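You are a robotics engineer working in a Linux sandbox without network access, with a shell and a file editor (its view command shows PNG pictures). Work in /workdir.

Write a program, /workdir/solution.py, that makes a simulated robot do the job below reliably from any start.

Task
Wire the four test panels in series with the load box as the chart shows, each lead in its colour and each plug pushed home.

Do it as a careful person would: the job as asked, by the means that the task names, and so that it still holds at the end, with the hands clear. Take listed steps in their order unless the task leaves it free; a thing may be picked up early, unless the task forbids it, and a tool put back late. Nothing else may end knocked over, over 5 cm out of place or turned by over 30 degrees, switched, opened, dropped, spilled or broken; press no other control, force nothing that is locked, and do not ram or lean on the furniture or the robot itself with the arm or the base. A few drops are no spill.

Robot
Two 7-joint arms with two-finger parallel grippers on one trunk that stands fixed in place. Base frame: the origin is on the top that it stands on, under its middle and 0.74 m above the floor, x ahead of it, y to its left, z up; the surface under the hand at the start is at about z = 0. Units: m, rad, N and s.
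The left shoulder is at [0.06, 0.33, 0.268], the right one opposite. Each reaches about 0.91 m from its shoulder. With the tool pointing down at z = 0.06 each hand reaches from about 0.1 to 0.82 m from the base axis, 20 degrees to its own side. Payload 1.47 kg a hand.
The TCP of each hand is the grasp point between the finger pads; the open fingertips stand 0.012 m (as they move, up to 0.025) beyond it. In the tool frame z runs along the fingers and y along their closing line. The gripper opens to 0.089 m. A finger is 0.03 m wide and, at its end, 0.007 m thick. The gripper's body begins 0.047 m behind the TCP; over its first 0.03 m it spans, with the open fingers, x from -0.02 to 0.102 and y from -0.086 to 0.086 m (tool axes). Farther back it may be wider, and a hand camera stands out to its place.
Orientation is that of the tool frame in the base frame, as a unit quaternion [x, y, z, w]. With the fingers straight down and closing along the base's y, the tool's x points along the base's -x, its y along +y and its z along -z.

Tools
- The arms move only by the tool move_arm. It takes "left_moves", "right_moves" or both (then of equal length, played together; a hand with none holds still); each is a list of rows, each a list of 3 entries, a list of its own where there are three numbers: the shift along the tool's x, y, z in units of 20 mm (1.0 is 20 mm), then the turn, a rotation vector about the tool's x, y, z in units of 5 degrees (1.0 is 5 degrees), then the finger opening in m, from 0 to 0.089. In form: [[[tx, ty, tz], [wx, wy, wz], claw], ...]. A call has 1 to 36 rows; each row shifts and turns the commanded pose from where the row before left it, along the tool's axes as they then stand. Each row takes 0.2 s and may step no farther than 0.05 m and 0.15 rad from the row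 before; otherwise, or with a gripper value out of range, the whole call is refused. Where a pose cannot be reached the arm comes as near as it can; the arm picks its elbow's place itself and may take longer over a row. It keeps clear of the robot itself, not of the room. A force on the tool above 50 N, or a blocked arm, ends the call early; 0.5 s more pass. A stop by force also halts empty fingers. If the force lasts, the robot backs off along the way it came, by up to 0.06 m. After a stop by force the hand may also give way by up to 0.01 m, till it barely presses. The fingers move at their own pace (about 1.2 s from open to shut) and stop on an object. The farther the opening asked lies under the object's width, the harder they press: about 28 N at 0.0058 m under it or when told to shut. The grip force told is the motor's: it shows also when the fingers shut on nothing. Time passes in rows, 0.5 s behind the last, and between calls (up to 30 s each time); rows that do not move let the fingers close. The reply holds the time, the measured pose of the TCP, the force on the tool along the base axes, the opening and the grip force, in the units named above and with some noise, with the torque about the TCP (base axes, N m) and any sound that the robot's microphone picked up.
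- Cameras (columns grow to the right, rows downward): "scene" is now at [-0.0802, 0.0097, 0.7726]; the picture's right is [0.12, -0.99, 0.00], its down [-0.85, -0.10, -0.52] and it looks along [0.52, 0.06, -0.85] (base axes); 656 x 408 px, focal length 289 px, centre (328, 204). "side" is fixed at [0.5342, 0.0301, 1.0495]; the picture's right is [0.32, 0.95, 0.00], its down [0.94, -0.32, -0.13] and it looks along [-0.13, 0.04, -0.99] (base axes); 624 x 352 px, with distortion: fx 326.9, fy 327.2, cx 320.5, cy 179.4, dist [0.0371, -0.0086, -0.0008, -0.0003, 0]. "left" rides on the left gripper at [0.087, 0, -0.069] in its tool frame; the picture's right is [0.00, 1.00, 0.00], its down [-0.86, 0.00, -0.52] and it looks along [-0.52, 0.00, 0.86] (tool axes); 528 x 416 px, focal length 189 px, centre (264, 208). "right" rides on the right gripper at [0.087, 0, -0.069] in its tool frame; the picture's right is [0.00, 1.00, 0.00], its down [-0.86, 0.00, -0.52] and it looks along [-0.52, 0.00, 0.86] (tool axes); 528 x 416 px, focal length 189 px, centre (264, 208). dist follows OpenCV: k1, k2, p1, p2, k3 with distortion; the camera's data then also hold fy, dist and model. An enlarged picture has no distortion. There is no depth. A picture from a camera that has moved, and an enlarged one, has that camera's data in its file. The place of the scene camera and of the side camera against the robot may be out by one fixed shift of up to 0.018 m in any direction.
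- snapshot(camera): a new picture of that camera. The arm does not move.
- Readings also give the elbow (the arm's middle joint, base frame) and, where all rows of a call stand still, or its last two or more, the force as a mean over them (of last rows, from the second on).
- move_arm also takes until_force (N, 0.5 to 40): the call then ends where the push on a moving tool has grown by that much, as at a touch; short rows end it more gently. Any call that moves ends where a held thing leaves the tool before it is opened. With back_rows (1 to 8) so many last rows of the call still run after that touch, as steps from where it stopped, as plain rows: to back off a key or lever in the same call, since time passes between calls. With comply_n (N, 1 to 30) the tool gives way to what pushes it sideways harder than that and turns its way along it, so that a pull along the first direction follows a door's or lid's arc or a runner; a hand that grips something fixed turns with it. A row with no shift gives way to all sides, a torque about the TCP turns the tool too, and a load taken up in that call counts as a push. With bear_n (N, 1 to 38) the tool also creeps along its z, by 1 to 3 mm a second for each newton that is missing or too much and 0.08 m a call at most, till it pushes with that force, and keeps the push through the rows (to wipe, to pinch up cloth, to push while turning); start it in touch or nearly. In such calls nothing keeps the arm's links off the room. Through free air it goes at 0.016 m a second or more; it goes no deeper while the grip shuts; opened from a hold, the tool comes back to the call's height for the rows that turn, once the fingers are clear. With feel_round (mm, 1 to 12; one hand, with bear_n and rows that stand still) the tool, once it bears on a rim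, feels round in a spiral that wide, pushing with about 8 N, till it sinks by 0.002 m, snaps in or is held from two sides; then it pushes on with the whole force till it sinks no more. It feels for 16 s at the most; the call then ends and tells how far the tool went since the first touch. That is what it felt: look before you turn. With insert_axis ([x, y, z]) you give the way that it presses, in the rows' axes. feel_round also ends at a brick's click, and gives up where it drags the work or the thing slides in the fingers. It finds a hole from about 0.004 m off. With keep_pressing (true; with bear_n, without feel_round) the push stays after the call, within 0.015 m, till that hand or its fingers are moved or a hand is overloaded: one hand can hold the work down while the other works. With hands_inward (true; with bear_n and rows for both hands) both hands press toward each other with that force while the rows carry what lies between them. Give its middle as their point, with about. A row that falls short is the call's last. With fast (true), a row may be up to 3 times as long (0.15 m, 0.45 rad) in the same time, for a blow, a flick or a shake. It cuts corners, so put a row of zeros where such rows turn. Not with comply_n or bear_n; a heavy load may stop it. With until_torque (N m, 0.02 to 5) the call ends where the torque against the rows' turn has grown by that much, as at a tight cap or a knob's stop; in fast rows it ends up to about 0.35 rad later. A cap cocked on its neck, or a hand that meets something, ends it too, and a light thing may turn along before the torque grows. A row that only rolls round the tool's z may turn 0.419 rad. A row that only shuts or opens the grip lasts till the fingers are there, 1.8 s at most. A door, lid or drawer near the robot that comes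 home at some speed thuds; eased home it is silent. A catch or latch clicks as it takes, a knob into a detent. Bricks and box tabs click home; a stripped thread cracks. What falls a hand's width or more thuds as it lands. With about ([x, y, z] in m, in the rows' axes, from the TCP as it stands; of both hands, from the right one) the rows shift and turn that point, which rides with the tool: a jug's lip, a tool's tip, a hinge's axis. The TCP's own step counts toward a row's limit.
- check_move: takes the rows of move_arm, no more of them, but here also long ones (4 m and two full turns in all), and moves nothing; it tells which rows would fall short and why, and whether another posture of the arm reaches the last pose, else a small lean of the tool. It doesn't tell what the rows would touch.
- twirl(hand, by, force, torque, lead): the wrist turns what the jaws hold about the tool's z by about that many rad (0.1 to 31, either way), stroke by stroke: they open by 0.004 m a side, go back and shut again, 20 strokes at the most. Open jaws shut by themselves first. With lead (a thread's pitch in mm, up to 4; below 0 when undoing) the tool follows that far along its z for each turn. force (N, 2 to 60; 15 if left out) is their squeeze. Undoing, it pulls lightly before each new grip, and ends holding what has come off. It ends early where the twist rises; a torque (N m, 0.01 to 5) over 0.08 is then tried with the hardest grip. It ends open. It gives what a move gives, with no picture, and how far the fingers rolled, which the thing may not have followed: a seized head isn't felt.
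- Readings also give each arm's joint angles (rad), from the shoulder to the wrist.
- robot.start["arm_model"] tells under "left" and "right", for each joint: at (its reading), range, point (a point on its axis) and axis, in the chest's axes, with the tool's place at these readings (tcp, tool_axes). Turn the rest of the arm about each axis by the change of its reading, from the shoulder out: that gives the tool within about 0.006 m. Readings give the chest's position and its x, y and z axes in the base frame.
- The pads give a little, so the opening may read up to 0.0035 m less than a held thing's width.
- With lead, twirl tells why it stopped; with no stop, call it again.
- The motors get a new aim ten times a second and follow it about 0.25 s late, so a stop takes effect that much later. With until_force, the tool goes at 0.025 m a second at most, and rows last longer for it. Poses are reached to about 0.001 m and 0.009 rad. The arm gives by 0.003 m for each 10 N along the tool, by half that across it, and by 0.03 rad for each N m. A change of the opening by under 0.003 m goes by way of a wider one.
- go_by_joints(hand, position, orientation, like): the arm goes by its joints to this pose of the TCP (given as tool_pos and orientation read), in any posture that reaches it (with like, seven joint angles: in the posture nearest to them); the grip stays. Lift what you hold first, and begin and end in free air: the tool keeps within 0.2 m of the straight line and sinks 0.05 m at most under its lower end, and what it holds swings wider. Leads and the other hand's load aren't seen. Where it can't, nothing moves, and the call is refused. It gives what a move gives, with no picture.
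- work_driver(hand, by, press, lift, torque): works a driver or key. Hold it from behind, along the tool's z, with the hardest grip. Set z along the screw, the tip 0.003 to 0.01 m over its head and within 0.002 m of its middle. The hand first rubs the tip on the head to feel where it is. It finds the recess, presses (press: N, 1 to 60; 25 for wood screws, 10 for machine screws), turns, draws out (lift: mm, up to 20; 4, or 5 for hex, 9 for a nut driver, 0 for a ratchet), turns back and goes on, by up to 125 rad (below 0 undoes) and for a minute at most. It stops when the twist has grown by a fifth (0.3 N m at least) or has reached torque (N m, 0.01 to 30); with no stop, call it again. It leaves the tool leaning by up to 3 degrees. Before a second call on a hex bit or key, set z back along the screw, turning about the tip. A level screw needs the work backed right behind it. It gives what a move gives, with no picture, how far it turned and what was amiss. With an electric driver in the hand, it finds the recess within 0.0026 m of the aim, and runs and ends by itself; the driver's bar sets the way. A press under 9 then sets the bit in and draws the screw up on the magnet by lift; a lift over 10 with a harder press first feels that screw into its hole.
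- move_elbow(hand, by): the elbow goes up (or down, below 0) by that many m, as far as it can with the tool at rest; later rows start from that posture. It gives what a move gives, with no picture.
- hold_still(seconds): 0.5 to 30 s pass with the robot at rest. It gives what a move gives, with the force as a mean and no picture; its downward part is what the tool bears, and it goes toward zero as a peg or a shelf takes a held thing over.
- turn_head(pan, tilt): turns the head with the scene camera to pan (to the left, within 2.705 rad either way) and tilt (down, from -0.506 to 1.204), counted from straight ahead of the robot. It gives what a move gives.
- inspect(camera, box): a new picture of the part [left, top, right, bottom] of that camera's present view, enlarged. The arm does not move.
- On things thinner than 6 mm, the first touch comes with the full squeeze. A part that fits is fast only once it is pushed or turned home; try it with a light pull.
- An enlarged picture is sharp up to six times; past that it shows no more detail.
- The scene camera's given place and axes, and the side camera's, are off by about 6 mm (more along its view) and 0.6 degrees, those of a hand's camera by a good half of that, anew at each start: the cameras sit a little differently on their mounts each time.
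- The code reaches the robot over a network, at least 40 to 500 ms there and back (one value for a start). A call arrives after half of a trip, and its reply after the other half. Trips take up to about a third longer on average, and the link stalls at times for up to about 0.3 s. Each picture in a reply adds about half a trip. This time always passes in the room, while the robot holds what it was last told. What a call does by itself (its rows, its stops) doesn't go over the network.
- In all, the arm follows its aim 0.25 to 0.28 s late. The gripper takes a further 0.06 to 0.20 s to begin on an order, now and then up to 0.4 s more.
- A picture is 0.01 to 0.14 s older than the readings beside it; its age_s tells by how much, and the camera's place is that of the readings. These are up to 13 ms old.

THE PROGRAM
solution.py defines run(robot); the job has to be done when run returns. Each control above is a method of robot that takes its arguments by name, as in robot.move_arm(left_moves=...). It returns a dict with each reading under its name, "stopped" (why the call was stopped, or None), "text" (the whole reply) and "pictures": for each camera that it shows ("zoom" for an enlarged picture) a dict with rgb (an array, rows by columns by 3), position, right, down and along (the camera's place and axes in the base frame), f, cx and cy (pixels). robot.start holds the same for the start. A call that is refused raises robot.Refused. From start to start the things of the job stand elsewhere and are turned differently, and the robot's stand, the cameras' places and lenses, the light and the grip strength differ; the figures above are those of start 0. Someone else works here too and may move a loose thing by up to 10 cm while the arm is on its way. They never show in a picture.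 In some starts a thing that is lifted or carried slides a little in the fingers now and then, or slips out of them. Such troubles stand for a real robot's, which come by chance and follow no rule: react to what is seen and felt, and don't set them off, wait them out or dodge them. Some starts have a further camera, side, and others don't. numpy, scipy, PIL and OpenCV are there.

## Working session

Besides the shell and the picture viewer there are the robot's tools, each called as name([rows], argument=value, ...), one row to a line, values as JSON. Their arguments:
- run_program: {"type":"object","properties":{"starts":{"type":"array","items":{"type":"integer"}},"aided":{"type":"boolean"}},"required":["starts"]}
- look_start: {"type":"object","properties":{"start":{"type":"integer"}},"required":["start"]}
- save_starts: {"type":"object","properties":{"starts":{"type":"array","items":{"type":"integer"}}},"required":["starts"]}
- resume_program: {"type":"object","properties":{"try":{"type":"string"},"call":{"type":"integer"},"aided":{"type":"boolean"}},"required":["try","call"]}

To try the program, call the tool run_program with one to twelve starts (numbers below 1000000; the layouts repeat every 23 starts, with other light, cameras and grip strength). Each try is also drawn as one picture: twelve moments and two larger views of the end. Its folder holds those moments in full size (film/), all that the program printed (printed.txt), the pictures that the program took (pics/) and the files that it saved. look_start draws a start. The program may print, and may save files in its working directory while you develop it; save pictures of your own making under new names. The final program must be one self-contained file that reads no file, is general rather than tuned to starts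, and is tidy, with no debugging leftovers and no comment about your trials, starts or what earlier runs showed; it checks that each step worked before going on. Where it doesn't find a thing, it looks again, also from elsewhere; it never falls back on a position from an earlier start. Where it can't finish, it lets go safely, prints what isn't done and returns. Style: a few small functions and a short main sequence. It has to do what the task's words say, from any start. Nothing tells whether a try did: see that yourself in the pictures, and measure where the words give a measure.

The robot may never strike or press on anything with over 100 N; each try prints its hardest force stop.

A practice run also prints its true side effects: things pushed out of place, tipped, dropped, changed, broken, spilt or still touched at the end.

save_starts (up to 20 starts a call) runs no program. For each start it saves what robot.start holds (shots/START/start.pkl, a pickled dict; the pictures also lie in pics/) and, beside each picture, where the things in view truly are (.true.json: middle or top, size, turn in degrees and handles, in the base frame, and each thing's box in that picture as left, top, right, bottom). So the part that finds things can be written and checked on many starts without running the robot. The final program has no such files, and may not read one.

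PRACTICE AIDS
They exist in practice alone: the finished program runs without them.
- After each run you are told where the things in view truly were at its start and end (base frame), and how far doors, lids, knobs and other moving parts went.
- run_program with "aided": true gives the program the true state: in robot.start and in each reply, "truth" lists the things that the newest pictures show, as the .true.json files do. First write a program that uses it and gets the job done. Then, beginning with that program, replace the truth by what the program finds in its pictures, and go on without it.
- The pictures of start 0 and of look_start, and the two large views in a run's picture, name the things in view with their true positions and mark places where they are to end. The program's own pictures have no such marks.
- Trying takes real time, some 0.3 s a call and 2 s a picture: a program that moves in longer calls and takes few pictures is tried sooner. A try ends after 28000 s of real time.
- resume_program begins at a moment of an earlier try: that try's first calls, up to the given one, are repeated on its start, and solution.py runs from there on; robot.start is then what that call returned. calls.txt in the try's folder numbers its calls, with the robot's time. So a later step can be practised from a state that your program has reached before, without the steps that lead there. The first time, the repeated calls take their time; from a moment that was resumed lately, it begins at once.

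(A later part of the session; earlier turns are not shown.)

```bash
cd /workdir && ls && wc -l src/* dev/* && cat src/p0_head.py src/p1_arm.py
```

```text
__pycache__
dev
pics
runs
shots
solution.py
src
start0
tmp
   52 src/p0_head.py
  154 src/p1_arm.py
  114 src/p2_row.py
  172 src/p3_leads.py
   89 src/p4_hand.py
  234 src/p5_job.py
    4 dev/build.sh
   19 dev/cal.py
   31 dev/chk_open.py
   17 dev/geo.py
   15 dev/kin.py
   43 dev/lib0.py
   92 dev/lib1.py
   21 dev/m2.py
   39 dev/main_collect.py
   14 dev/mont.py
   24 dev/off.py
   23 dev/t1.py
   14 dev/top.py
   71 dev/wrap.py
 1242 total
"""Wires four test panels in series with the load box, as the chart shows."""
import itertools
from dataclasses import dataclass

import cv2
import numpy as np
from scipy import ndimage
from scipy.optimize import least_squares
from scipy.spatial import cKDTree
from scipy.spatial.transform import Rotation

# The boxes, in m. Their ten sockets are numbered from the left: A+, A-, B+, B-, LOAD+, ...
BOX_PITCH, BOX_WIDTH, BOX_HEIGHT = 0.135, 0.111, 0.058
SOCKET_GAP, SOCKET_Z, DISC_RADIUS = 0.0585, 0.034, 0.0135

WIRES = [("blue", 1, 2), ("blue", 7, 8), ("blue", 3, 6), ("red", 0, 4), ("black", 5, 9)]

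# A plug, in m. Its place is the middle of its square body.
PLUG_SIDE, PLUG_BODY, PLUG_PIN, PLUG_BOOT = 0.013, 0.028, 0.014, 0.010
CABLE_LENGTH = 0.385

# The robot, in m.
SHOULDER = np.array([0.06, 0.33, 0.268])
CAMERA_IN_TOOL = np.array([0.087, 0.0, -0.069])
FINGER_REACH, FINGER_HALF_WIDTH, FINGER_THICKNESS = 0.0253, 0.015, 0.007
AJAR = 0.025
GRIP_BEHIND = 0.005
HOVER_Z, CARRY_Z = 0.15, 0.082
UP = np.array([0.0, 0.0, 1.0])


class Trouble(Exception):
    """A step did not work out."""


def heading(yaw):
    return np.array([np.cos(yaw), np.sin(yaw), 0.0])


def at_height(point, z):
    return np.array([point[0], point[1], z])


def wrap(angle):
    return (angle + np.pi) % (2 * np.pi) - np.pi


def tool_axes(yaw, lean=0.0):
    """Fingers down with the camera on the side that yaw points to; lean swings them that way."""
    return Rotation.from_euler("ZY", [yaw, -lean]).as_matrix() @ np.diag([1.0, -1.0, -1.0])


# ---------------------------------------------------------------- arms and cameras

class View:
    """A picture with its camera's place. mount corrects that: a shift and a turn in camera axes."""

    def __init__(self, picture, mount=np.zeros(6)):
        axes = np.column_stack([picture[key] for key in ("right", "down", "along")])
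        self.picture = picture
        self.rgb = picture["rgb"]
        self.origin = picture["position"] + axes @ mount[:3]
        self.axes = axes @ Rotation.from_rotvec(mount[3:]).as_matrix()
        self.focal = picture["f"]
        self.centre = np.array([picture["cx"], picture["cy"]]) - 0.5

    def project(self, points):
        local = (points - self.origin) @ self.axes
        return self.centre + self.focal * local[..., :2] / np.maximum(local[..., 2:], 1e-3)

    def sees(self, points):
        pixels = self.project(points)
        return np.all((pixels >= 0) & (pixels <= np.array(self.rgb.shape[1::-1]) - 1), axis=-1)

    def colours(self, grid):
        """The colours at a two-dimensional array of points."""
        pixels = self.project(grid).astype(np.float32)
        return cv2.remap(self.rgb.astype(np.float32), pixels, None, cv2.INTER_LINEAR,
                         borderMode=cv2.BORDER_REPLICATE)

    def at_level(self, points, z):
        """Where the sight lines through these points pass the height z."""
        rays = points - self.origin
        return self.origin + rays * (z - self.origin[2]) / rays[..., 2:]


def take_picture(robot, camera, box=None):
    if box is None:
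        return robot.snapshot(camera=camera)["pictures"][camera]
    return robot.inspect(camera=camera, box=[int(round(edge)) for edge in box])["pictures"]["zoom"]


def box_around(view, points, most=6.0):
    """The smallest part of a full view, in its proportions, that holds these points."""
    size = np.array(view.rgb.shape[1::-1])
    pixels = np.clip(view.project(np.atleast_2d(points)), 0, size)
    half = size * np.clip(np.max(np.ptp(pixels, axis=0) / size), 1 / most, 1) / 2
    middle = np.clip((pixels.min(axis=0) + pixels.max(axis=0)) / 2, half, size - half)
    return np.r_[middle - half, middle + half]


class Arm:
    """One arm with its hand camera, moved by poses in the base frame."""

    def __init__(self, robot, name):
        self.robot, self.name = robot, name
        self.side = 1 if name == "left" else -1
        self.shoulder = SHOULDER * [1, self.side, 1]
        self.reply = robot.start
        self.claw = AJAR
        self.mount = np.zeros(6)
        self.parked = False

    def read(self, what):
        return np.array(self.reply[f"{self.name}_{what}"])

    @property
    def position(self):
        return self.read("tool_pos")

    @property
    def axes(self):
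        return Rotation.from_quat(self.read("orientation")).as_matrix()

    def send(self, rows, **options):
        self.parked = False
        for first in range(0, len(rows), 36):
            self.reply = self.robot.move_arm(**{f"{self.name}_moves": rows[first:first + 36]}, **options)
            if self.reply["stopped"]:
                return False
        return True

    def move(self, *poses, step=0.03, **options):
        """Goes straight from pose to pose, each a place and axes. Tells whether nothing stopped it."""
        place, axes, rows = self.position, self.axes, []
        for goal, goal_axes in poses:
            turn = Rotation.from_matrix(axes.T @ goal_axes).as_rotvec()
            count = int(max(np.linalg.norm(goal - place) / step, np.linalg.norm(turn) / 0.12)) + 1
            for _ in range(count):
                shift = axes.T @ (goal - place) / count
                rows.append([(shift / 0.02).tolist(), (np.degrees(turn) / count / 5).tolist(), self.claw])
                axes = axes @ Rotation.from_rotvec(turn / count).as_matrix()
            place = goal
        return self.send(rows, **options)

    def rest(self, rows=1, **options):
        return self.send([[[0, 0, 0], [0, 0, 0], self.claw]] * rows, **options)

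    def set_claw(self, opening):
        self.claw = opening
        self.rest()

    def posture(self, place, yaw, lean):
        """Joint angles near those that give this pose with the elbow straight up."""
        wrist = place - 0.247 * tool_axes(yaw, lean)[:, 2] - self.shoulder
        bearing = np.arctan2(wrist[1], wrist[0])
        out, high = np.hypot(*wrist[:2]) - 0.076, wrist[2]
        upper, fore, span = 0.2977, 0.3512, np.hypot(out, high)
        bend = np.arccos(np.clip((upper ** 2 + span ** 2 - fore ** 2) / (2 * upper * span), -1, 1))
        upper_tilt = np.arctan2(out, high) - bend
        fore_tilt = np.arctan2(out - upper * np.sin(upper_tilt), high - upper * np.cos(upper_tilt))
        second, fourth = upper_tilt - 0.1773, fore_tilt + 0.2225
        return [-self.side * bearing, second, 0.0, fourth - second, 0.0, np.pi - fourth,
                self.side * (yaw - bearing)]

    def swing(self, place, yaw=0.0, lean=0.0):
        """Takes the empty hand through free air, ending elbow up and so clear of the walls."""
        self.parked = False
        self.reply = self.robot.go_by_joints(
            hand=self.name, position=[float(v) for v in place],
            orientation=Rotation.from_matrix(tool_axes(yaw, lean)).as_quat().tolist(),
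            like=[float(v) for v in self.posture(place, yaw, lean)])
        if self.reply["stopped"]:
            raise Trouble(f"the {self.name} arm was stopped on its way")

    def reaches(self, place, yaw):
        """Whether the hand gets there, low and fingers down, without its wrist winding up."""
        x, y = (place - self.shoulder)[:2]
        return 0.225 < np.hypot(x, y) < 0.785 and abs(yaw - np.arctan2(y, x)) < 2.85

    def settle(self, place, axes):
        for _ in range(3):
            if np.linalg.norm(place - self.position) > 0.0009:
                self.move((self.position + 0.8 * (place - self.position), axes))

    def rise(self, height):
        if self.position[2] < height - 0.005:
            self.move((at_height(self.position, height), self.axes))

    def park(self):
        if not self.parked:
            self.rise(0.16)
            self.swing(np.array([0.34, 0.42 * self.side, 0.36]))
            self.parked = True

    def look(self, box=None):
        return View(take_picture(self.robot, self.name, box), self.mount)

    def look_at(self, points):
        """An enlarged view that holds these points."""
        start, axes = self.robot.start["pictures"][self.name], self.axes
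        full = dict(start, position=self.position + axes @ CAMERA_IN_TOOL, right=axes[:, 1],
                    down=axes @ [-0.856, 0, -0.517], along=axes @ [-0.517, 0, 0.856])
        return self.look(box_around(View(full, self.mount), points))
```

```bash
cd /workdir && cat src/p2_row.py src/p3_leads.py
```

```text
# ---------------------------------------------------------------- the boxes

class Row:
    """The ten sockets. A plug goes into one along its yaw."""

    def __init__(self, red_discs):
        along = red_discs[0] - red_discs[-1]
        self.yaw = np.arctan2(-along[0], along[1])
        self.inward, self.left = heading(self.yaw), heading(self.yaw + np.pi / 2)
        self.sockets = np.array([disc - gap * self.left for disc in red_discs for gap in (0, SOCKET_GAP)])
        self.middle = at_height(self.sockets.mean(axis=0), 0)

    def point(self, before, left, z=0.0):
        return self.middle - before * self.inward + left * self.left + z * UP

    def distance(self, points):
        """How far these points are from the block of boxes, seen from above."""
        before = (self.middle - points) @ self.inward
        beside = np.abs((points - self.middle) @ self.left) - 2 * BOX_PITCH - BOX_WIDTH / 2
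        return np.hypot(np.maximum(before, 0), np.maximum(beside, 0))


def redness(rgb):
    return (rgb[..., 0] - rgb[..., 1]) / (rgb[..., 0] + rgb[..., 1] + 20)


def spot_row(robot):
    """Finds the boxes roughly with the head camera, by their red discs and red plus signs."""
    x, y = np.meshgrid(np.arange(0.3, 0.7, 0.004), np.arange(-0.3, 0.3, 0.004))
    middle = np.stack([x, y, np.full_like(x, SOCKET_Z)], axis=-1)
    for pan, tilt in ((0.0, 0.75), (0.3, 0.9), (-0.3, 0.9)):
        robot.turn_head(pan=pan, tilt=tilt)
        bench = np.array([[0.35, 0.55, 0], [0.35, -0.55, 0], [0.7, 0, BOX_HEIGHT]])
        view = View(take_picture(robot, "scene", box_around(View(take_picture(robot, "scene")), bench)))
        red = ramp(redness(cv2.GaussianBlur(view.rgb.astype(np.float32), (0, 0), 1.0)), 0.08, 0.33)
        finds = []
        for yaw in np.radians(np.arange(-25, 26)):
            steps = np.outer(BOX_PITCH * np.arange(2, -3, -1), heading(yaw + np.pi / 2))
            marks = np.vstack([steps, steps + 0.017 * heading(yaw) + (BOX_HEIGHT - SOCKET_Z) * UP])
            score = np.mean([cv2.remap(red, view.project(middle + mark).astype(np.float32), None, cv2.INTER_LINEAR)
                             for mark in marks], axis=0)
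            finds.append((score.max(), middle.reshape(-1, 3)[score.argmax()] + steps))
        score, discs = max(finds, key=lambda find: find[0])
        log('row', score, discs[2])  #D
        if score > 0.5:
            return Row(discs)
    raise Trouble("the boxes were not found")


def red_disc_pixel(view, guess, row):
    """The middle of the red socket disc near guess, or None unless all of it shows."""
    across, up = np.meshgrid(np.arange(-0.04, 0.04, 0.00025), np.arange(-0.06, 0.06, 0.00025))
    grid = guess + across[..., None] * row.left + up[..., None] * UP
    colours = cv2.GaussianBlur(view.colours(grid), (0, 0), 1.5)
    red = (colours[..., 0] - colours[..., 1]) * view.sees(grid)
    mask = red > 0.6 * np.median(red[view.sees(grid)]) + 0.4 * np.percentile(red, 97)
    outlines, _ = cv2.findContours(mask.astype(np.uint8), cv2.RETR_EXTERNAL, cv2.CHAIN_APPROX_NONE)
    for outline in outlines:
        area = cv2.contourArea(outline)
        if not 0.6 < area * 0.00025 ** 2 / (np.pi * DISC_RADIUS ** 2) < 1.7:
            continue
        (u, v), sizes, angle = cv2.fitEllipse(outline)
        oval = cv2.ellipse(np.zeros(mask.shape, np.uint8), ((u, v), sizes, angle), 1, -1) > 0
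        blob = cv2.drawContours(np.zeros(mask.shape, np.uint8), [outline], 0, 1, -1) > 0
        if np.sum(oval ^ blob) < 0.045 * area and mask[blob].mean() > 0.87:
            return view.project(grid[0, 0] + 0.00025 * (u * row.left + v * UP))
    return None


def fit_discs(sightings, discs):
    """Fits the red discs and both camera mounts to sightings of (hand, box, picture, pixel)."""
    def misfit(values):
        places, mounts = values[:15].reshape(5, 3), values[15:].reshape(2, 6)
        seen = [(View(picture, mounts[hand]).project(places[box]) - pixel) / picture["f"] / 0.001
                for hand, box, picture, pixel in sightings]
        return np.r_[np.ravel(seen), (places[:, 2] - SOCKET_Z) / 0.0005,
                     np.ravel(mounts / np.repeat([0.01, 0.02], 3))]

    fit = least_squares(misfit, np.r_[np.ravel(discs), np.zeros(12)], loss="soft_l1", x_scale=0.001)
    return fit.x[:15].reshape(5, 3), fit.x[15:].reshape(2, 6), fit.fun[:2 * len(sightings)]


def measure_row(arms, row):
    """Looks at the red discs from several sides with each hand; that also trues the hand cameras."""
    looks = [(90, 0, 0.16, 0.28, 0.28), (90, 0, 0.10, 0.17, 0.22), (0, 35, 0.11, 0.0, 0.26),
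             (-90, 30, 0.12, 0.12, 0.25), (-90, 0, 0.16, -0.02, 0.28)]
    pictures = []
    for hand, arm in enumerate(arms):
        for turn, lean, before, aside, z in looks:
            yaw, lean = row.yaw + arm.side * np.radians(turn), np.radians(lean)
            eye = row.point(before, SOCKET_GAP / 2 + arm.side * aside, z)
            try:
                arm.swing(eye - tool_axes(yaw, lean) @ CAMERA_IN_TOOL, yaw, lean)
            except arm.robot.Refused:
                continue
            pictures.append((hand, arm.look().picture))
        arm.park()
    for _ in range(2):
        sightings = []
        for (hand, picture), (box, disc) in itertools.product(pictures, enumerate(row.sockets[::2])):
            view = View(picture, arms[hand].mount)
            pixel = red_disc_pixel(view, disc, row) if view.sees(disc) else None
            if pixel is not None:
                sightings.append((hand, box, picture, pixel))
        if min(np.bincount([sighting[0] for sighting in sightings], minlength=2)) < 6:
            raise Trouble("the sockets were not seen clearly")
        discs, mounts, misfit = fit_discs(sightings, row.sockets[::2])
        log('cal', len(sightings), np.sqrt(np.mean(misfit ** 2)), np.abs(misfit).max(), discs.T.ravel(), 'MOUNT', mounts.round(5).tolist())  #D
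        row = Row(discs)
        for arm, mount in zip(arms, mounts):
            arm.mount = mount
    return row


# ---------------------------------------------------------------- the leads

@dataclass(eq=False)
class Plug:
    colour: str
    place: np.ndarray
    yaw: float
    score: float = 1.0
    socket: int = None
    mate: "Plug" = None
    cable: np.ndarray = None
    curl: float = 0.0

    def point(self, ahead, left=0.0):
        return (self.place + np.multiply.outer(ahead, heading(self.yaw))
                + np.multiply.outer(left, heading(self.yaw + np.pi / 2)))


def ramp(values, none, full):
    return np.clip((values - none) / (full - none), 0, 1)


class TableMap:
    """A view laid flat on the table, with how strongly each cell shows each colour of lead."""
    CELL = 0.001

    def __init__(self, view, row, middle, half_size):
        self.view, self.row = view, row
        self.corner = middle[:2] - half_size
        x, y = np.meshgrid(*(np.arange(0, 2 * half, self.CELL) for half in half_size), indexing="ij")
        self.grid = np.stack([x, y, 0 * x], axis=-1) + at_height(self.corner, PLUG_SIDE / 2)
        self.seen = (view.sees(self.grid) & (row.distance(self.grid) > 0.001)
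                     & (row.distance(view.at_level(self.grid, BOX_HEIGHT)) > 0.001))
        self.rgb = view.colours(self.grid)
        usual = np.median(self.rgb[self.seen & (row.distance(self.grid) < 0.2)], axis=0)
        self.rgb[~self.seen] = usual
        ground = cv2.medianBlur(self.rgb.astype(np.uint8), 61) + 1.0
        foreign = ground[..., 2] / ground[..., 0] > 1.17 * usual[2] / usual[0]
        self.off_table = ndimage.maximum_filter(foreign, 17).astype(float)
        self.seen &= self.off_table == 0
        red, green, blue = np.moveaxis(cv2.GaussianBlur(self.rgb, (0, 0), 0.6) / ground, -1, 0)
        self.shows = {"blue": ramp(blue - red, 0.12, 0.55) * ramp(blue, 0.5, 0.8) * self.seen,
                      "red": ramp(red - green, 0.08, 0.38) * self.seen,
                      "black": ramp(red, 0.68, 0.46) * ramp(blue - red, 0.5, 0.3) * ramp(red - green, 0.2, 0.08)
                      * self.seen}
        self.anything = np.clip(sum(self.shows.values()), 0, 1)

    def sample(self, layer, points):
        cells = np.moveaxis((points[..., :2] - self.corner) / self.CELL, -1, 0)
        return ndimage.map_coordinates(layer, cells, order=1)

    def clutter(self, plug, own_cable):
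        """The cells that show something other than this plug and this stretch of its cable."""
        taken = self.anything > 0.5
        points = self.grid[taken]
        body = cKDTree(plug.point(np.linspace(-0.02, 0.01, 16))[:, :2]).query(points[:, :2])[0]
        line = np.vstack([plug.point(np.linspace(0.01, 0.028, 10)), own_cable])
        taken[taken] = (body > 0.0105) & (cKDTree(line[:, :2]).query(points[:, :2])[0] > 0.0045)
        return taken


def patch(ahead, left):
    """Points a millimetre apart over a rectangle given by its bounds in mm, as ahead and left in m."""
    return np.reshape(np.meshgrid(np.arange(ahead[0], ahead[1] + 0.5), np.arange(left[0], left[1] + 0.5)),
                      (2, -1)) / 1000


PLUG_PATTERN = [
    (1.00, patch((-13, 13), (-5.5, 5.5))),
    (0.15, patch((10, 13), (-5.5, 5.5))),
    (0.30, patch((-32, -16), (-1, 1))),
    (-0.35, patch((15.5, 20), (-6, 6))),
    (-0.15, patch((20, 30), (-1, 1))),
    (-0.35, np.hstack([patch((-13, 13), (8, 12)), patch((-13, 13), (-12, -8))])),
    (-0.25, np.hstack([patch((-22, -16), (5, 8)), patch((-22, -16), (-8, -5))])),
]


def plug_kernel(yaw):
    kernel = np.zeros((71, 71), np.float32)
    for weight, (ahead, left) in PLUG_PATTERN:
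        cells = Plug("", np.zeros(3), yaw).point(ahead, left)[:, :2] / TableMap.CELL + 35
        low = np.floor(cells).astype(int)
        for corner in itertools.product((0, 1), repeat=2):
            share = np.prod(1 - np.abs(cells - low - corner), axis=1)
            np.add.at(kernel, tuple((low + corner).T), weight * share / len(cells))
    return kernel


def find_plugs(table, colour, least=1.0):
    """The plugs of this colour that lie on the table, the clearest first."""
    layer = table.shows[colour].astype(np.float32)
    yaws = np.radians(np.arange(-180, 180, 4))
    scores = np.array([cv2.filter2D(layer, -1, plug_kernel(yaw), borderType=cv2.BORDER_CONSTANT)
                       for yaw in yaws])
    best, plugs = scores.max(axis=0), []
    while best.max() > least:
        cell = np.unravel_index(best.argmax(), best.shape)
        by_yaw = scores[:, cell[0], cell[1]]
        weights = np.maximum(by_yaw - by_yaw.max() + 0.06, 0)
        plugs.append(Plug(colour, table.grid[cell], np.angle(weights @ np.exp(1j * yaws)), best[cell]))
        offset = table.grid - plugs[-1].place
        best[(np.abs(offset @ heading(plugs[-1].yaw)) < 0.024)
             & (np.abs(offset @ heading(plugs[-1].yaw + np.pi / 2)) < 0.0105)] = 0
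    return plugs


def trace_cable(table, plug, others):
    """Follows the cable from a plug for its known length, along all smooth ways at once.

    Gives the cheapest way as (cost, points, curl) for each other plug as its end, and for any end under None.
    """
    step, turns = 0.004, np.array([0, 0.05, -0.05, 0.13, -0.13, 0.25, -0.25, 0.45, -0.45])
    layer = np.maximum(table.shows[plug.colour], np.maximum(0.55 * table.anything, 0.4 * ~table.seen))
    layer = cv2.GaussianBlur(layer, (0, 0), 0.8)
    tail = -PLUG_BODY / 2 - PLUG_BOOT
    places, yaws, costs = plug.point(np.array([tail])), np.array([plug.yaw + np.pi]), np.zeros(1)
    history, ends = [], {}
    for count in range(1, int(1.15 * CABLE_LENGTH / step)):
        parents = np.repeat(np.arange(len(costs)), len(turns))
        turn = np.tile(turns, len(costs))
        yaws = yaws[parents] + turn
        places = places[parents] + step * np.column_stack([np.cos(yaws), np.sin(yaws), 0 * yaws])
        costs = costs[parents] + 10 * turn ** 2 + 3 * (1 - table.sample(layer, places)) ** 2
        order = np.argsort(costs)
        cells = np.round(np.column_stack([places[order, :2] / 0.0015, yaws[order] / 0.07])) @ [1e8, 1e4, 1]
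        keep = order[np.sort(np.unique(cells, return_index=True)[1])[:2500]]
        places, yaws, costs = places[keep], yaws[keep], costs[keep]
        history.append((places, parents[keep]))
        length_cost = ((count * step - CABLE_LENGTH) / 0.01) ** 2
        for other in [None, *others]:
            total = costs + length_cost
            if other:
                total = total + (np.sum((places - other.point(tail)) ** 2, axis=1) / 0.003 ** 2
                                 + (wrap(yaws - other.yaw) / 0.3) ** 2)
            if other not in ends or total.min() < ends[other][0]:
                ends[other] = total.min(), count, total.argmin(), yaws[total.argmin()] - plug.yaw - np.pi
    ways = {}
    for other, (cost, count, index, curl) in ends.items():
        points = []
        for places, parents in reversed(history[:count]):
            points.append(places[index])
            index = parents[index]
        ways[other] = cost, np.array(points[::-1]), curl
    return ways


def pairings(plugs):
    """Every way to join plugs in twos, where a plug may also stay alone (joined to None)."""
    if not plugs:
        yield []
        return
    for mate in [None, *plugs[1:]]:
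        for rest in pairings([plug for plug in plugs[1:] if plug is not mate]):
            yield [(plugs[0], mate), *rest]


def join_plugs(table, plugs):
    """Gives each plug its cable and the plug at that cable's other end."""
    ways = {plug: trace_cable(table, plug, [other for other in plugs if other is not plug]) for plug in plugs}

    def cost(pairs):
        return sum((ways[a][b][0] + ways[b][a][0]) / 2 if b else 50 for a, b in pairs)

    ranked = sorted(pairings(plugs), key=cost)
    for a, b in ranked[0]:
        for plug, mate in ((a, b), (b, a)):
            if plug:
                plug.mate, (plug.cost, plug.cable, plug.curl) = mate, ways[plug][mate]
    return cost(ranked[1]) - cost(ranked[0]) if len(ranked) > 1 else np.inf
```

```bash
cd /workdir && cat src/p4_hand.py src/p5_job.py
```

```text
# ---------------------------------------------------------------- handling a plug

def held_pin(arm, expected):
    """Where the tip of the held plug's pin is in tool axes, and how far the pin points upward."""
    corners = np.array([[0.0, 0.016, 0.013], [0.045, -0.016, 0.026]])
    arm.look_at(arm.position + corners @ arm.axes.T)
    log_held(arm, expected)  #D
    if not 0.0105 < arm.read("width") < 0.0145:
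        raise Trouble("no plug sits between the fingers")
    return expected, 0.0


def grip_plug(arm, plug, landing):
    """Comes down at the landing, brushes in to the plug from there, grips it and lifts it."""
    axes = tool_axes(plug.yaw)
    low = FINGER_REACH + (0.005 if landing.crowded else 0.0017)
    over = FINGER_REACH + PLUG_SIDE + 0.002

    def pose(ahead, left, z):
        return at_height(plug.point(ahead - GRIP_BEHIND, left), z), axes

    arm.move(pose(landing.ahead, landing.left, CARRY_Z - 0.01))
    arm.settle(*pose(landing.ahead, landing.left, CARRY_Z - 0.01))
    way = [pose(landing.ahead, landing.left, over), pose(landing.ahead, 0, over), pose(landing.ahead, 0, low),
           pose(0, 0, low)]
    arm.move(*way, step=0.005, until_force=5)
    if np.linalg.norm(arm.position - way[-1][0]) > 0.0035:
        raise Trouble("the fingers met something on their way to a plug")
    arm.set_claw(0.0)
    pin = arm.axes.T @ (plug.point(PLUG_BODY / 2 + PLUG_PIN) - arm.position) * [1, 0, 1]
    if not 0.0105 < arm.read("width") < 0.0145:
        raise Trouble("the fingers did not close on a plug alone")
    if landing.pin_covered:
        arm.move(pose(min(landing.ahead, 0) - 0.025, 0, low + 0.001), step=0.005, until_force=6)
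    return pin


def carry(arm, *poses):
    """Lifts what the hand holds over the plugged leads and takes it along, unless its cable pulls."""
    lift = at_height(arm.position, CARRY_Z), arm.axes
    if not arm.move(lift, *[(at_height(place, CARRY_Z), axes) for place, axes in poses], step=0.02, until_force=5):
        raise Trouble("a lead got caught while it was carried")


def lay_down(arm):
    """Lowers what the hand holds to the table, lets go of it and rises."""
    arm.move((at_height(arm.position, FINGER_REACH + 0.002), arm.axes), step=0.005, until_force=3)
    let_go(arm)


def let_go(arm):
    arm.set_claw(AJAR)
    arm.move((at_height(arm.position, max(arm.position[2], CARRY_Z)), arm.axes), step=0.01, until_force=8)
    arm.rise(HOVER_Z)


def push_home(arm, row):
    inward = (arm.axes.T @ row.inward).tolist()
    arm.rest(8, bear_n=18, insert_axis=inward)


def insert_plug(arm, row, socket, pin):
    """From just above and before a socket, sets the held plug's pin into it and pushes the plug home."""
    goal = row.sockets[socket]
    for _ in range(2):
        pin, pitch = held_pin(arm, pin)
        axes = tool_axes(row.yaw, -pitch)

        def depth():
            return (arm.position + arm.axes @ pin - goal) @ row.inward

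        start = goal - 0.006 * row.inward - axes @ pin
        if not arm.move((start - 0.003 * row.inward, axes), (start, axes), step=0.005, until_force=5):
            raise Trouble("something lies before a socket")
        arm.settle(start, axes)
        arm.move((arm.position + 0.02 * row.inward, arm.axes), step=0.0015, until_force=4)
        log('   touch depth', round(depth() * 1000, 1), (arm.position + arm.axes @ pin - goal) * 1000)  #D
        if depth() < 0.003:
            arm.rest(5, bear_n=15, feel_round=4, insert_axis=(arm.axes.T @ row.inward).tolist())
        if depth() > 0.003:
            push_home(arm, row)
        log('   final depth', round(depth() * 1000, 1), (arm.position + arm.axes @ pin - goal) * 1000)  #D
        if depth() > PLUG_PIN - 0.0025:
            return
        arm.move((start - 0.006 * row.inward, axes), step=0.005)
        arm.rise(CARRY_Z)
    raise Trouble("a plug did not go into its socket")


# ---------------------------------------------------------------- the job

@dataclass
class Landing:
    """Where the fingers come down, counted from where they are to grip."""
    ahead: float = 0.0
    left: float = 0.0
    crowded: bool = False
    pin_covered: bool = False


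class Bench:
    """The robot at its bench, and which sockets it has filled."""

    def __init__(self, robot):
        self.robot = robot
        self.arms = [Arm(robot, "left"), Arm(robot, "right")]
        self.row = None
        self.filled = {}

    def use(self, arm):
        if arm is not self.arm:
            self.arm.park()
        self.arm = arm
        return arm

    def arm_for(self, *poses):
        """The arm that is best placed for all these poses of place and yaw, or None."""
        able = [arm for arm in self.arms if all(arm.reaches(*pose) for pose in poses)]
        return min(able, default=None, key=lambda arm: (
            max(np.linalg.norm(place - arm.shoulder) for place, _ in poses) - 0.1 * (arm is self.arm)))

    def map_table(self, aside):
        eye = self.row.point(0.05, aside, 0.55)
        arm = self.use(self.arm if abs(eye[1]) < 0.15 else self.arms[int(eye[1] < 0)])
        arm.swing(eye - tool_axes(self.row.yaw) @ CAMERA_IN_TOOL, self.row.yaw)
        halves = [arm.look([left, 52, left + 198, 208]).picture for left in (66, 264)]
        view = View(dict(halves[0], rgb=np.hstack([half["rgb"] for half in halves])), arm.mount)
        return TableMap(view, self.row, self.row.point(0.17, aside), np.array([0.22, 0.48]))

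    def survey(self, colour):
        """Looks down on the table until all plugs of this colour are found and paired by their cables."""
        sockets = [socket for wire in WIRES if wire[0] == colour for socket in wire[1:]]
        aside = 1.5 * (self.row.sockets[sockets].mean(axis=0) - self.row.middle) @ self.row.left
        surveys = []
        for shift in (0.0, 0.14, -0.14):
            table = self.map_table(aside + shift)
            seated = self.seated_plugs(table, colour)
            loose = [plug for plug in find_plugs(table, colour)
                     if all(np.linalg.norm(plug.place - other.place) > 0.012 for other in seated)]
            plugs = seated + loose[:len(sockets) - len(seated)]
            margin = join_plugs(table, plugs)
            log_survey(table, plugs, loose, margin)  #D
            surveys.append((sum(plug.mate is not None for plug in plugs) + len(plugs), table, plugs))
            if surveys[-1][0] == 2 * len(sockets):
                break
        return max(surveys, key=lambda survey: survey[0])[1:]

    def seated_plugs(self, table, colour):
        """The plugs of this colour that are still in their sockets; the others are struck off."""
        plugs = []
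        for socket in [socket for socket in self.filled if self.filled[socket] == colour]:
            middle = self.row.sockets[socket] - PLUG_BODY / 2 * self.row.inward
            plug = Plug(colour, table.view.at_level(middle, PLUG_SIDE / 2), self.row.yaw, socket=socket)
            if table.sample(table.shows[colour], plug.point(*patch((-12, 2), (-4, 4)))).mean() > 0.4:
                plugs.append(plug)
            elif table.view.sees(middle):
                del self.filled[socket]
        return plugs

    def room_for_hand(self, table, place, yaw):
        """Whether the hand, down on the table there, keeps off the boxes, the seated plugs and the wall."""
        hand = Plug("", place, yaw)
        seated = self.row.sockets[list(self.filled)] - PLUG_BODY * self.row.inward - place
        outline = hand.point(np.array([0.12, 0.12, 0.03, 0.03, -0.07, -0.07]),
                             np.array([0.03, -0.03, 0.075, -0.075, 0.04, -0.04]))
        return (self.row.distance(hand.point(*patch((-16, 16), (-47, 47)))).min() > 0.004
                and not np.any((np.abs(seated @ heading(yaw)) < 0.027)
                               & (np.abs(seated @ heading(yaw + np.pi / 2)) < 0.042))
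                and not table.sample(table.off_table, outline).any())

    def landing(self, table, plug):
        """The nearest place from which the fingers get to the plug without trapping a cable, or None."""
        clutter = table.clutter(plug, plug.cable[:25])
        bulky = ndimage.binary_opening(clutter, np.ones((7, 7))).astype(float)
        clutter = clutter.astype(float)
        ahead, left = patch((-17, 17), (-21, 21))

        def covered(layer, shift_ahead, shift_left):
            return table.sample(layer, plug.point(ahead + shift_ahead - GRIP_BEHIND, left + shift_left)).sum() > 8

        pin_covered = table.sample(clutter, plug.point(*patch((10, 32), (-12, 12)))).sum() > 12
        shifts = itertools.product(np.arange(-48, 53, 4) / 1000, np.arange(-40, 41, 5) / 1000)
        for shift in sorted(shifts, key=lambda shift: abs(shift[0]) + 2 * abs(shift[1])):
            stops = [plug.point(a - GRIP_BEHIND, b) for a, b in (shift, (shift[0], 0), (0, 0))]
            if (not covered(clutter, *shift) and not covered(bulky, shift[0], 0)
                    and all(self.room_for_hand(table, stop, plug.yaw) for stop in stops)):
                return Landing(*shift, crowded=any(shift), pin_covered=pin_covered or shift[0] < 0)
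        return None

    def free_spot(self, table, plug, socket):
        """A clear place on the table for this plug, near its socket."""
        others = cKDTree(np.vstack([table.grid[table.clutter(plug, plug.cable)], self.row.sockets])[:, :2])
        spots = [self.row.sockets[socket] - before * self.row.inward + aside * self.row.left
                 for before in np.arange(0.08, 0.2, 0.01) for aside in np.arange(-0.15, 0.15, 0.01)]

        def merit(spot):
            stretch = np.linalg.norm(spot - plug.mate.place) - 0.27 if plug.mate else 0
            return (min(others.query(spot[:2])[0], 0.045) - 0.05 * np.linalg.norm(spot - self.row.sockets[socket])
                    - max(stretch, 0))

        poses = [(self.before(socket), self.row.yaw)]
        return max((spot for spot in spots if self.arm.reaches(spot, self.row.yaw)), default=self.arm.position,
                   key=lambda spot: merit(spot) + bool(self.arm_for((spot, self.row.yaw), *poses)))

    def before(self, socket, gap=0.012):
        """Where the hand is while the pin that it holds stands so far before this socket."""
        return self.row.sockets[socket] - (gap + PLUG_PIN + PLUG_BODY / 2 + GRIP_BEHIND) * self.row.inward

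    def pick(self, arm, plug):
        """Looks at a plug from close by and takes it. Gives where its pin's tip is in tool axes."""
        self.use(arm).swing(at_height(plug.point(-GRIP_BEHIND), HOVER_Z), plug.yaw)
        view = arm.look_at(plug.point(np.array([0.075, 0.075, -0.09]), np.array([0.08, -0.08, 0.0])))
        table = TableMap(view, self.row, plug.place, np.array([0.12, 0.12]))
        near = [other for other in find_plugs(table, plug.colour, least=0.85)
                if np.linalg.norm(other.place - plug.place) < 0.009 and abs(wrap(other.yaw - plug.yaw)) < 0.4]
        if not near:
            raise Trouble(f"a {plug.colour} plug is no longer where it was seen")
        near[0].cable = trace_cable(table, near[0], [])[None][1]
        landing = self.landing(table, near[0])
        log_pick(table, near[0], landing)  #D
        if landing is None:
            raise Trouble(f"there is no room to grip a {plug.colour} plug")
        return grip_plug(arm, near[0], landing)

    def draw_out(self, table, plug, socket):
        """Takes a plug that cannot be gripped where it lies by its cable, and lays it in the clear."""
        for index in range(4, 50, 2):
            along = plug.cable[index - 3] - plug.cable[index + 3]
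            grip = Plug(plug.colour, plug.cable[index], np.arctan2(along[1], along[0]))
            clutter = table.clutter(plug, plug.cable[:index + 15]).astype(float)
            arm = self.arm_for((grip.place, grip.yaw))
            if (arm and self.room_for_hand(table, grip.place, grip.yaw)
                    and table.sample(clutter, grip.point(*patch((-19, 19), (-21, 21)))).sum() < 8):
                break
        else:
            raise Trouble(f"there is no room to grip a {plug.colour} lead")
        log('DRAW OUT', index, grip.place, grip.yaw)  #D
        axes = tool_axes(grip.yaw)
        self.use(arm).swing(at_height(grip.place, HOVER_Z), grip.yaw)
        arm.move((at_height(grip.place, CARRY_Z), axes))
        arm.move((at_height(grip.place, FINGER_REACH + 0.0005), axes), step=0.004, until_force=4)
        arm.set_claw(0.001)
        spot = self.free_spot(table, plug, socket)
        carry(arm, (spot - min(0.03 + 0.004 * index, 0.08) * self.row.inward, tool_axes(self.row.yaw)))
        lay_down(arm)

    def plug_in(self, table, plug, socket, by_cable):
        """Brings a loose plug into its socket, or else to a better place for the next attempt."""
        log('PLUG_IN', plug.colour, plug.place, round(np.degrees(plug.yaw)), '->', socket)  #D
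        grip, straight = (plug.point(-GRIP_BEHIND), plug.yaw), tool_axes(self.row.yaw)
        arm = self.arm_for(grip, (self.before(socket, -PLUG_PIN), self.row.yaw))
        if by_cable or not self.arm_for(grip) or not self.landing(table, plug):
            return self.draw_out(table, plug, socket)
        pin = self.pick(arm or self.arm_for(grip), plug)
        if arm:
            depth = np.clip(self.row.distance(arm.position) - 0.035, 0.012, 0.08)
            carry(arm, (self.before(socket, depth), straight), (self.before(socket), straight))
            try:
                insert_plug(arm, self.row, socket, pin)
                self.filled[socket] = plug.colour
                return let_go(arm)
            except Trouble as trouble:
                print(f"Laying the plug down for a new grip: {trouble}.")
                log('TROUBLE', trouble)  #D
        carry(self.arm, (self.free_spot(table, plug, socket), straight))
        lay_down(self.arm)

    def choose(self, wire, plugs, attempt):
        """The plug to move next for this wire, and its socket."""
        colour, left, right = wire
        for plug in plugs:
            if plug.socket in (left, right):
                if plug.mate is None or plug.mate.socket is not None:
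                    raise Trouble(f"the free end of a {colour} lead was not found")
                return plug.mate, left + right - plug.socket
        leads = [(plug, plug.mate) for plug in plugs
                 if plug.mate and plug.socket is None and plug.mate.socket is None
                 and plug.curl + 3 * plug.place @ self.row.left > plug.mate.curl + 3 * plug.mate.place @ self.row.left]
        if not leads:
            raise Trouble(f"no free {colour} lead was found")
        outward = self.row.sockets[[left, right]].mean(axis=0) - self.row.middle
        lead = max(leads, key=lambda lead: (lead[0].place + lead[1].place) @ self.row.left * (outward @ self.row.left))

        def bother(move):
            offset = move[0].mate.place - self.before(move[1])
            return (abs(offset @ self.row.left) < 0.04) + np.clip((np.linalg.norm(offset) - 0.2) / 0.2, 0, 0.9)

        return sorted(zip(lead, (left, right)), key=bother)[attempt // 2 % 2]

    def lay_wire(self, wire):
        failures = 0
        for _ in range(12):
            if wire[1] in self.filled and wire[2] in self.filled:
                return
            try:
                table, plugs = self.survey(wire[0])
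                self.plug_in(table, *self.choose(wire, plugs, failures), by_cable=failures % 4 == 3)
                failures = 0
            except (Trouble, self.robot.Refused) as trouble:
                print(f"Trying again: {trouble}.")
                log('TROUBLE', trouble)  #D
                failures += 1
                self.free_hand()

    def free_hand(self):
        if self.arm.claw < AJAR:
            lay_down(self.arm)
        else:
            self.arm.rise(HOVER_Z)


def run(robot):
    bench = Bench(robot)
    for arm in bench.arms:
        arm.park()
        arm.set_claw(AJAR)
    bench.row = measure_row(bench.arms, spot_row(robot))
    for wire in WIRES:
        bench.lay_wire(wire)
    bench.survey("blue")
    bench.arm.park()
    log_end(bench)  #D
```

```bash
cd /workdir && cat dev/wrap.py dev/off.py dev/build.sh dev/mont.py; ls runs
```

```text
# ---- development wrapper (not part of the final program)
import pickle as _pk, time as _tm, traceback as _tb
_LOG = open('log.txt', 'w')
def log(*a):
    with np.printoptions(precision=4, suppress=True, linewidth=250):
        print(*a, file=_LOG, flush=True)
class _Spy:
    def __init__(s, r):
        s._r = r; s.start = r.start; s.Refused = r.Refused; s.n = 0; s.last = r.start; s.truth = r.start.get('truth'); s.t0 = _tm.time()
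    def __getattr__(s, name):
        f = getattr(s._r, name)
        def g(**kw):
            s.n += 1
            who = '>'.join(x.name for x in _tb.extract_stack()[:-1] if x.name not in ('send', 'take_picture', '<listcomp>'))
            who = who.split('run>')[-1]
            try: r = f(**kw)
            except Exception as e:
                log(s.n, who, name, 'REFUSED', e); raise
            if r.get('truth'): s.truth = r['truth']
            if name in ('snapshot', 'inspect'):
                P = dict(list(r['pictures'].values())[0]); rgb = P.pop('rgb')
                P.update(png=cv2.imencode('.png', rgb)[1], who=who, kw=kw, truth=r.get('truth'), read={k: v for k, v in s.last.items() if k.startswith(('left', 'right'))})
                _pk.dump(P, open(f'c{s.n:04d}.pkl', 'wb')); log(s.n, who, name, kw)
            elif name == 'check_move': log(s.n, who, r['text'][-300:].replace('\n', '|'))
            else:
                s.last = r
                h = kw.get('hand') or ('left' if 'left_moves' in kw else 'right')
                extra = [l[:90] for l in r['text'].split('\n') if not l.startswith(('t:', 'left_', 'right_', 'chest', 'head', 'left joints', 'right joints', 'truth'))]
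                A = Rotation.from_quat(r[h + '_orientation']).as_matrix()
                log(s.n, who, h[0].upper(), f"t={r['t']}", r[h + '_tool_pos'], f"yaw {np.degrees(np.arctan2(A[1,0],A[0,0])):.1f} F", r[h + '_force'], 'w', r[h + '_width'], 'ey', r[h + '_elbow'][1], {k: v for k, v in kw.items() if k in ('until_force', 'bear_n', 'feel_round')} or '', extra or '')
            return r
        return g
_run = run
def run(robot):
    global SPY
    SPY = _Spy(robot)
    try: _run(SPY)
    finally: log('real', round(_tm.time() - SPY.t0), 'cpu', round(_tm.process_time()))
def _draw(T, plugs):
    im = np.ascontiguousarray(T.rgb.astype('u1')[..., ::-1]); im[T.off_table > 0] //= 2
    px = lambda p: np.round((p[..., :2] - T.corner)[..., ::-1] / T.CELL).astype(np.int32)
    cols = [(0, 255, 0), (0, 255, 255), (255, 0, 255), (255, 255, 0), (255, 255, 255), (0, 128, 255)]; done = []; k = 0
    for p in plugs:
        cv2.polylines(im, [px(p.point(np.array([-.014, .014, .028, .014, -.014]), np.array([.009, .009, 0, -.009, -.009])))], True, (0, 255, 0))
        if p.cable is not None and p not in done:
            cv2.polylines(im, [px(p.cable)], False, cols[k % 6]); k += 1; done.append(p.mate)
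    return im[::-1, ::-1]
def _tp(): return [(t['name'][:-5], np.array(t['centre']), t['yaw'] + 90, t.get('tilt')) for t in SPY.truth or [] if 'plug' in t['name']]
def log_survey(T, plugs, loose, margin):
    cv2.imwrite(f's{SPY.n:04d}.png', _draw(T, plugs))
    log('SURVEY', SPY.n, 'margin %.1f' % margin, ' '.join(f"[{p.socket if p.socket is not None else '%.2f' % p.score} c{p.cost:.0f} L{len(p.cable)*4} {np.degrees(p.curl):.0f}]" for p in plugs), 'extra', [round(float(p.score), 2) for p in loose if p not in plugs])
def log_pick(T, p, landing):
    cv2.imwrite(f'k{SPY.n:04d}.png', _draw(T, [p])); e = ''
    if _tp():
        t = min(_tp(), key=lambda t: np.linalg.norm(t[1] - p.place)); d = (p.point(0.002) - t[1]) * 1000
        e = f"err along {d @ heading(p.yaw):.1f} left {d @ heading(p.yaw + np.pi / 2):.1f} yaw {np.degrees(wrap(p.yaw - np.radians(t[2]))):.0f} tilt {t[3]} z {t[1][2]}"
    log('PICK', SPY.n, 'score %.2f' % p.score, landing and (float(landing.ahead), float(landing.left), bool(landing.pin_covered)), e)
def log_held(arm, pin, pitch=0.0, note=''):
    e = ''
    if _tp():
        t = min(_tp(), key=lambda t: np.linalg.norm(t[1] - arm.position)); e = ('true centre', arm.axes.T @ (t[1] - arm.position) * 1000, 'yaw', t[2], 'tilt', t[3])
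    log('HELD', SPY.n, 'pin', pin * 1000, 'pitch %.1f' % np.degrees(pitch), note, *e)
def log_end(b):
    f = View(take_picture(SPY, 'scene'))
    P = take_picture(SPY, 'scene', box_around(f, np.array([b.row.point(0.25, 0.36), b.row.point(0.25, -0.36), b.row.point(-0.05, 0, 0.06)])))
    cv2.imwrite('end.png', P['rgb'][..., ::-1])
    if _tp():
        for k, s in enumerate(b.row.sockets):
            t = min(_tp(), key=lambda t: np.linalg.norm(t[1] - s)); log('END', k, t[0], ((t[1] - s) * 1000).round(1), t[2], t[3])
import sys,glob,pickle,os; sys.path.insert(0,'/workdir/dev')
from mont import mont
for _f in sorted(glob.glob('/workdir/src/p*.py')): exec(compile(open(_f).read(),_f,'exec'))
np.set_printoptions(precision=4,suppress=True,linewidth=200)
log=print
def ld(p):
    P=pickle.load(open(p,'rb')); P['rgb']=cv2.imdecode(P['png'],1); P['n']=int(os.path.basename(p)[1:5]); return P
def pics(run): return [ld(p) for p in sorted(glob.glob(f'/workdir/runs/{run}/c*.pkl'))]
def pic(run,n): return ld(f'/workdir/runs/{run}/c{n:04d}.pkl')
def bgr(P): return np.ascontiguousarray(P['rgb'][...,::-1])
def tplugs(P): return [(t['name'][:-5],np.array(t['centre']),t['yaw']+90,t['tilt']) for t in P['truth'] or [] if 'plug' in t['name']]
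def draw(T,plugs):
    im=np.ascontiguousarray(T.rgb.astype('u1')[...,::-1])
    px=lambda p: np.round((p[...,:2]-T.corner)[...,::-1]/T.CELL).astype(np.int32)
    cols=[(0,255,0),(0,255,255),(255,0,255),(255,255,0),(255,255,255),(0,128,255)]; done=[];k=0
    for p in plugs:
        cv2.polylines(im,[px(p.point(np.array([-.014,.014,.028,.014,-.014]),np.array([.009,.009,0,-.009,-.009])))],True,(0,255,0))
        if p.cable is not None and p not in done:
            cv2.polylines(im,[px(p.cable)],False,cols[k%6]); k+=1; done.append(p.mate)
    return im[::-1,::-1]
def err(p,P):
    c=[(np.linalg.norm((t[1]-p.point(0.002))[:2]),t) for t in tplugs(P) if t[0]==p.colour]
    if not c: return 'none'
    d,t=min(c,key=lambda a:a[0]); return f"{d*1000:.1f}mm/{np.degrees(wrap(p.yaw-np.radians(t[2]))):.0f}d"
#!/bin/bash
cd /workdir
if [ "$1" = final ]; then cat src/p*.py | grep -v '#D$' > solution.py; else cat src/p*.py dev/wrap.py > solution.py; fi
python3 -m py_compile solution.py && wc -l solution.py; date
import cv2, numpy as np, sys
def mont(ims, cols, out, scale=1, labels=None):
    ims=[cv2.imread(i) if isinstance(i,str) else i for i in ims]
    ims=[cv2.resize(i,None,fx=scale,fy=scale,interpolation=cv2.INTER_CUBIC if scale>1 else cv2.INTER_AREA) if scale!=1 else i.copy() for i in ims]
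    h=max(i.shape[0] for i in ims); w=max(i.shape[1] for i in ims)
    rows=(len(ims)+cols-1)//cols
    M=np.zeros((rows*h,cols*w,3),np.uint8)
    for k,i in enumerate(ims):
        if labels: cv2.putText(i,str(labels[k]),(4,18),0,0.6,(0,255,255),2)
        M[k//cols*h:k//cols*h+i.shape[0],k%cols*w:k%cols*w+i.shape[1]]=i
    cv2.imwrite(out,M)
if __name__=='__main__':
    import os
    mont(sys.argv[4:],int(sys.argv[2]),sys.argv[1],float(sys.argv[3]),[os.path.basename(a)[:-4] for a in sys.argv[4:]])
002_start1
004_start1
005_start1
006_start1
007_start1
008_start0
008_start1
008_start10
008_start3
009_start1
009_start10
009_start3
009_start5
```

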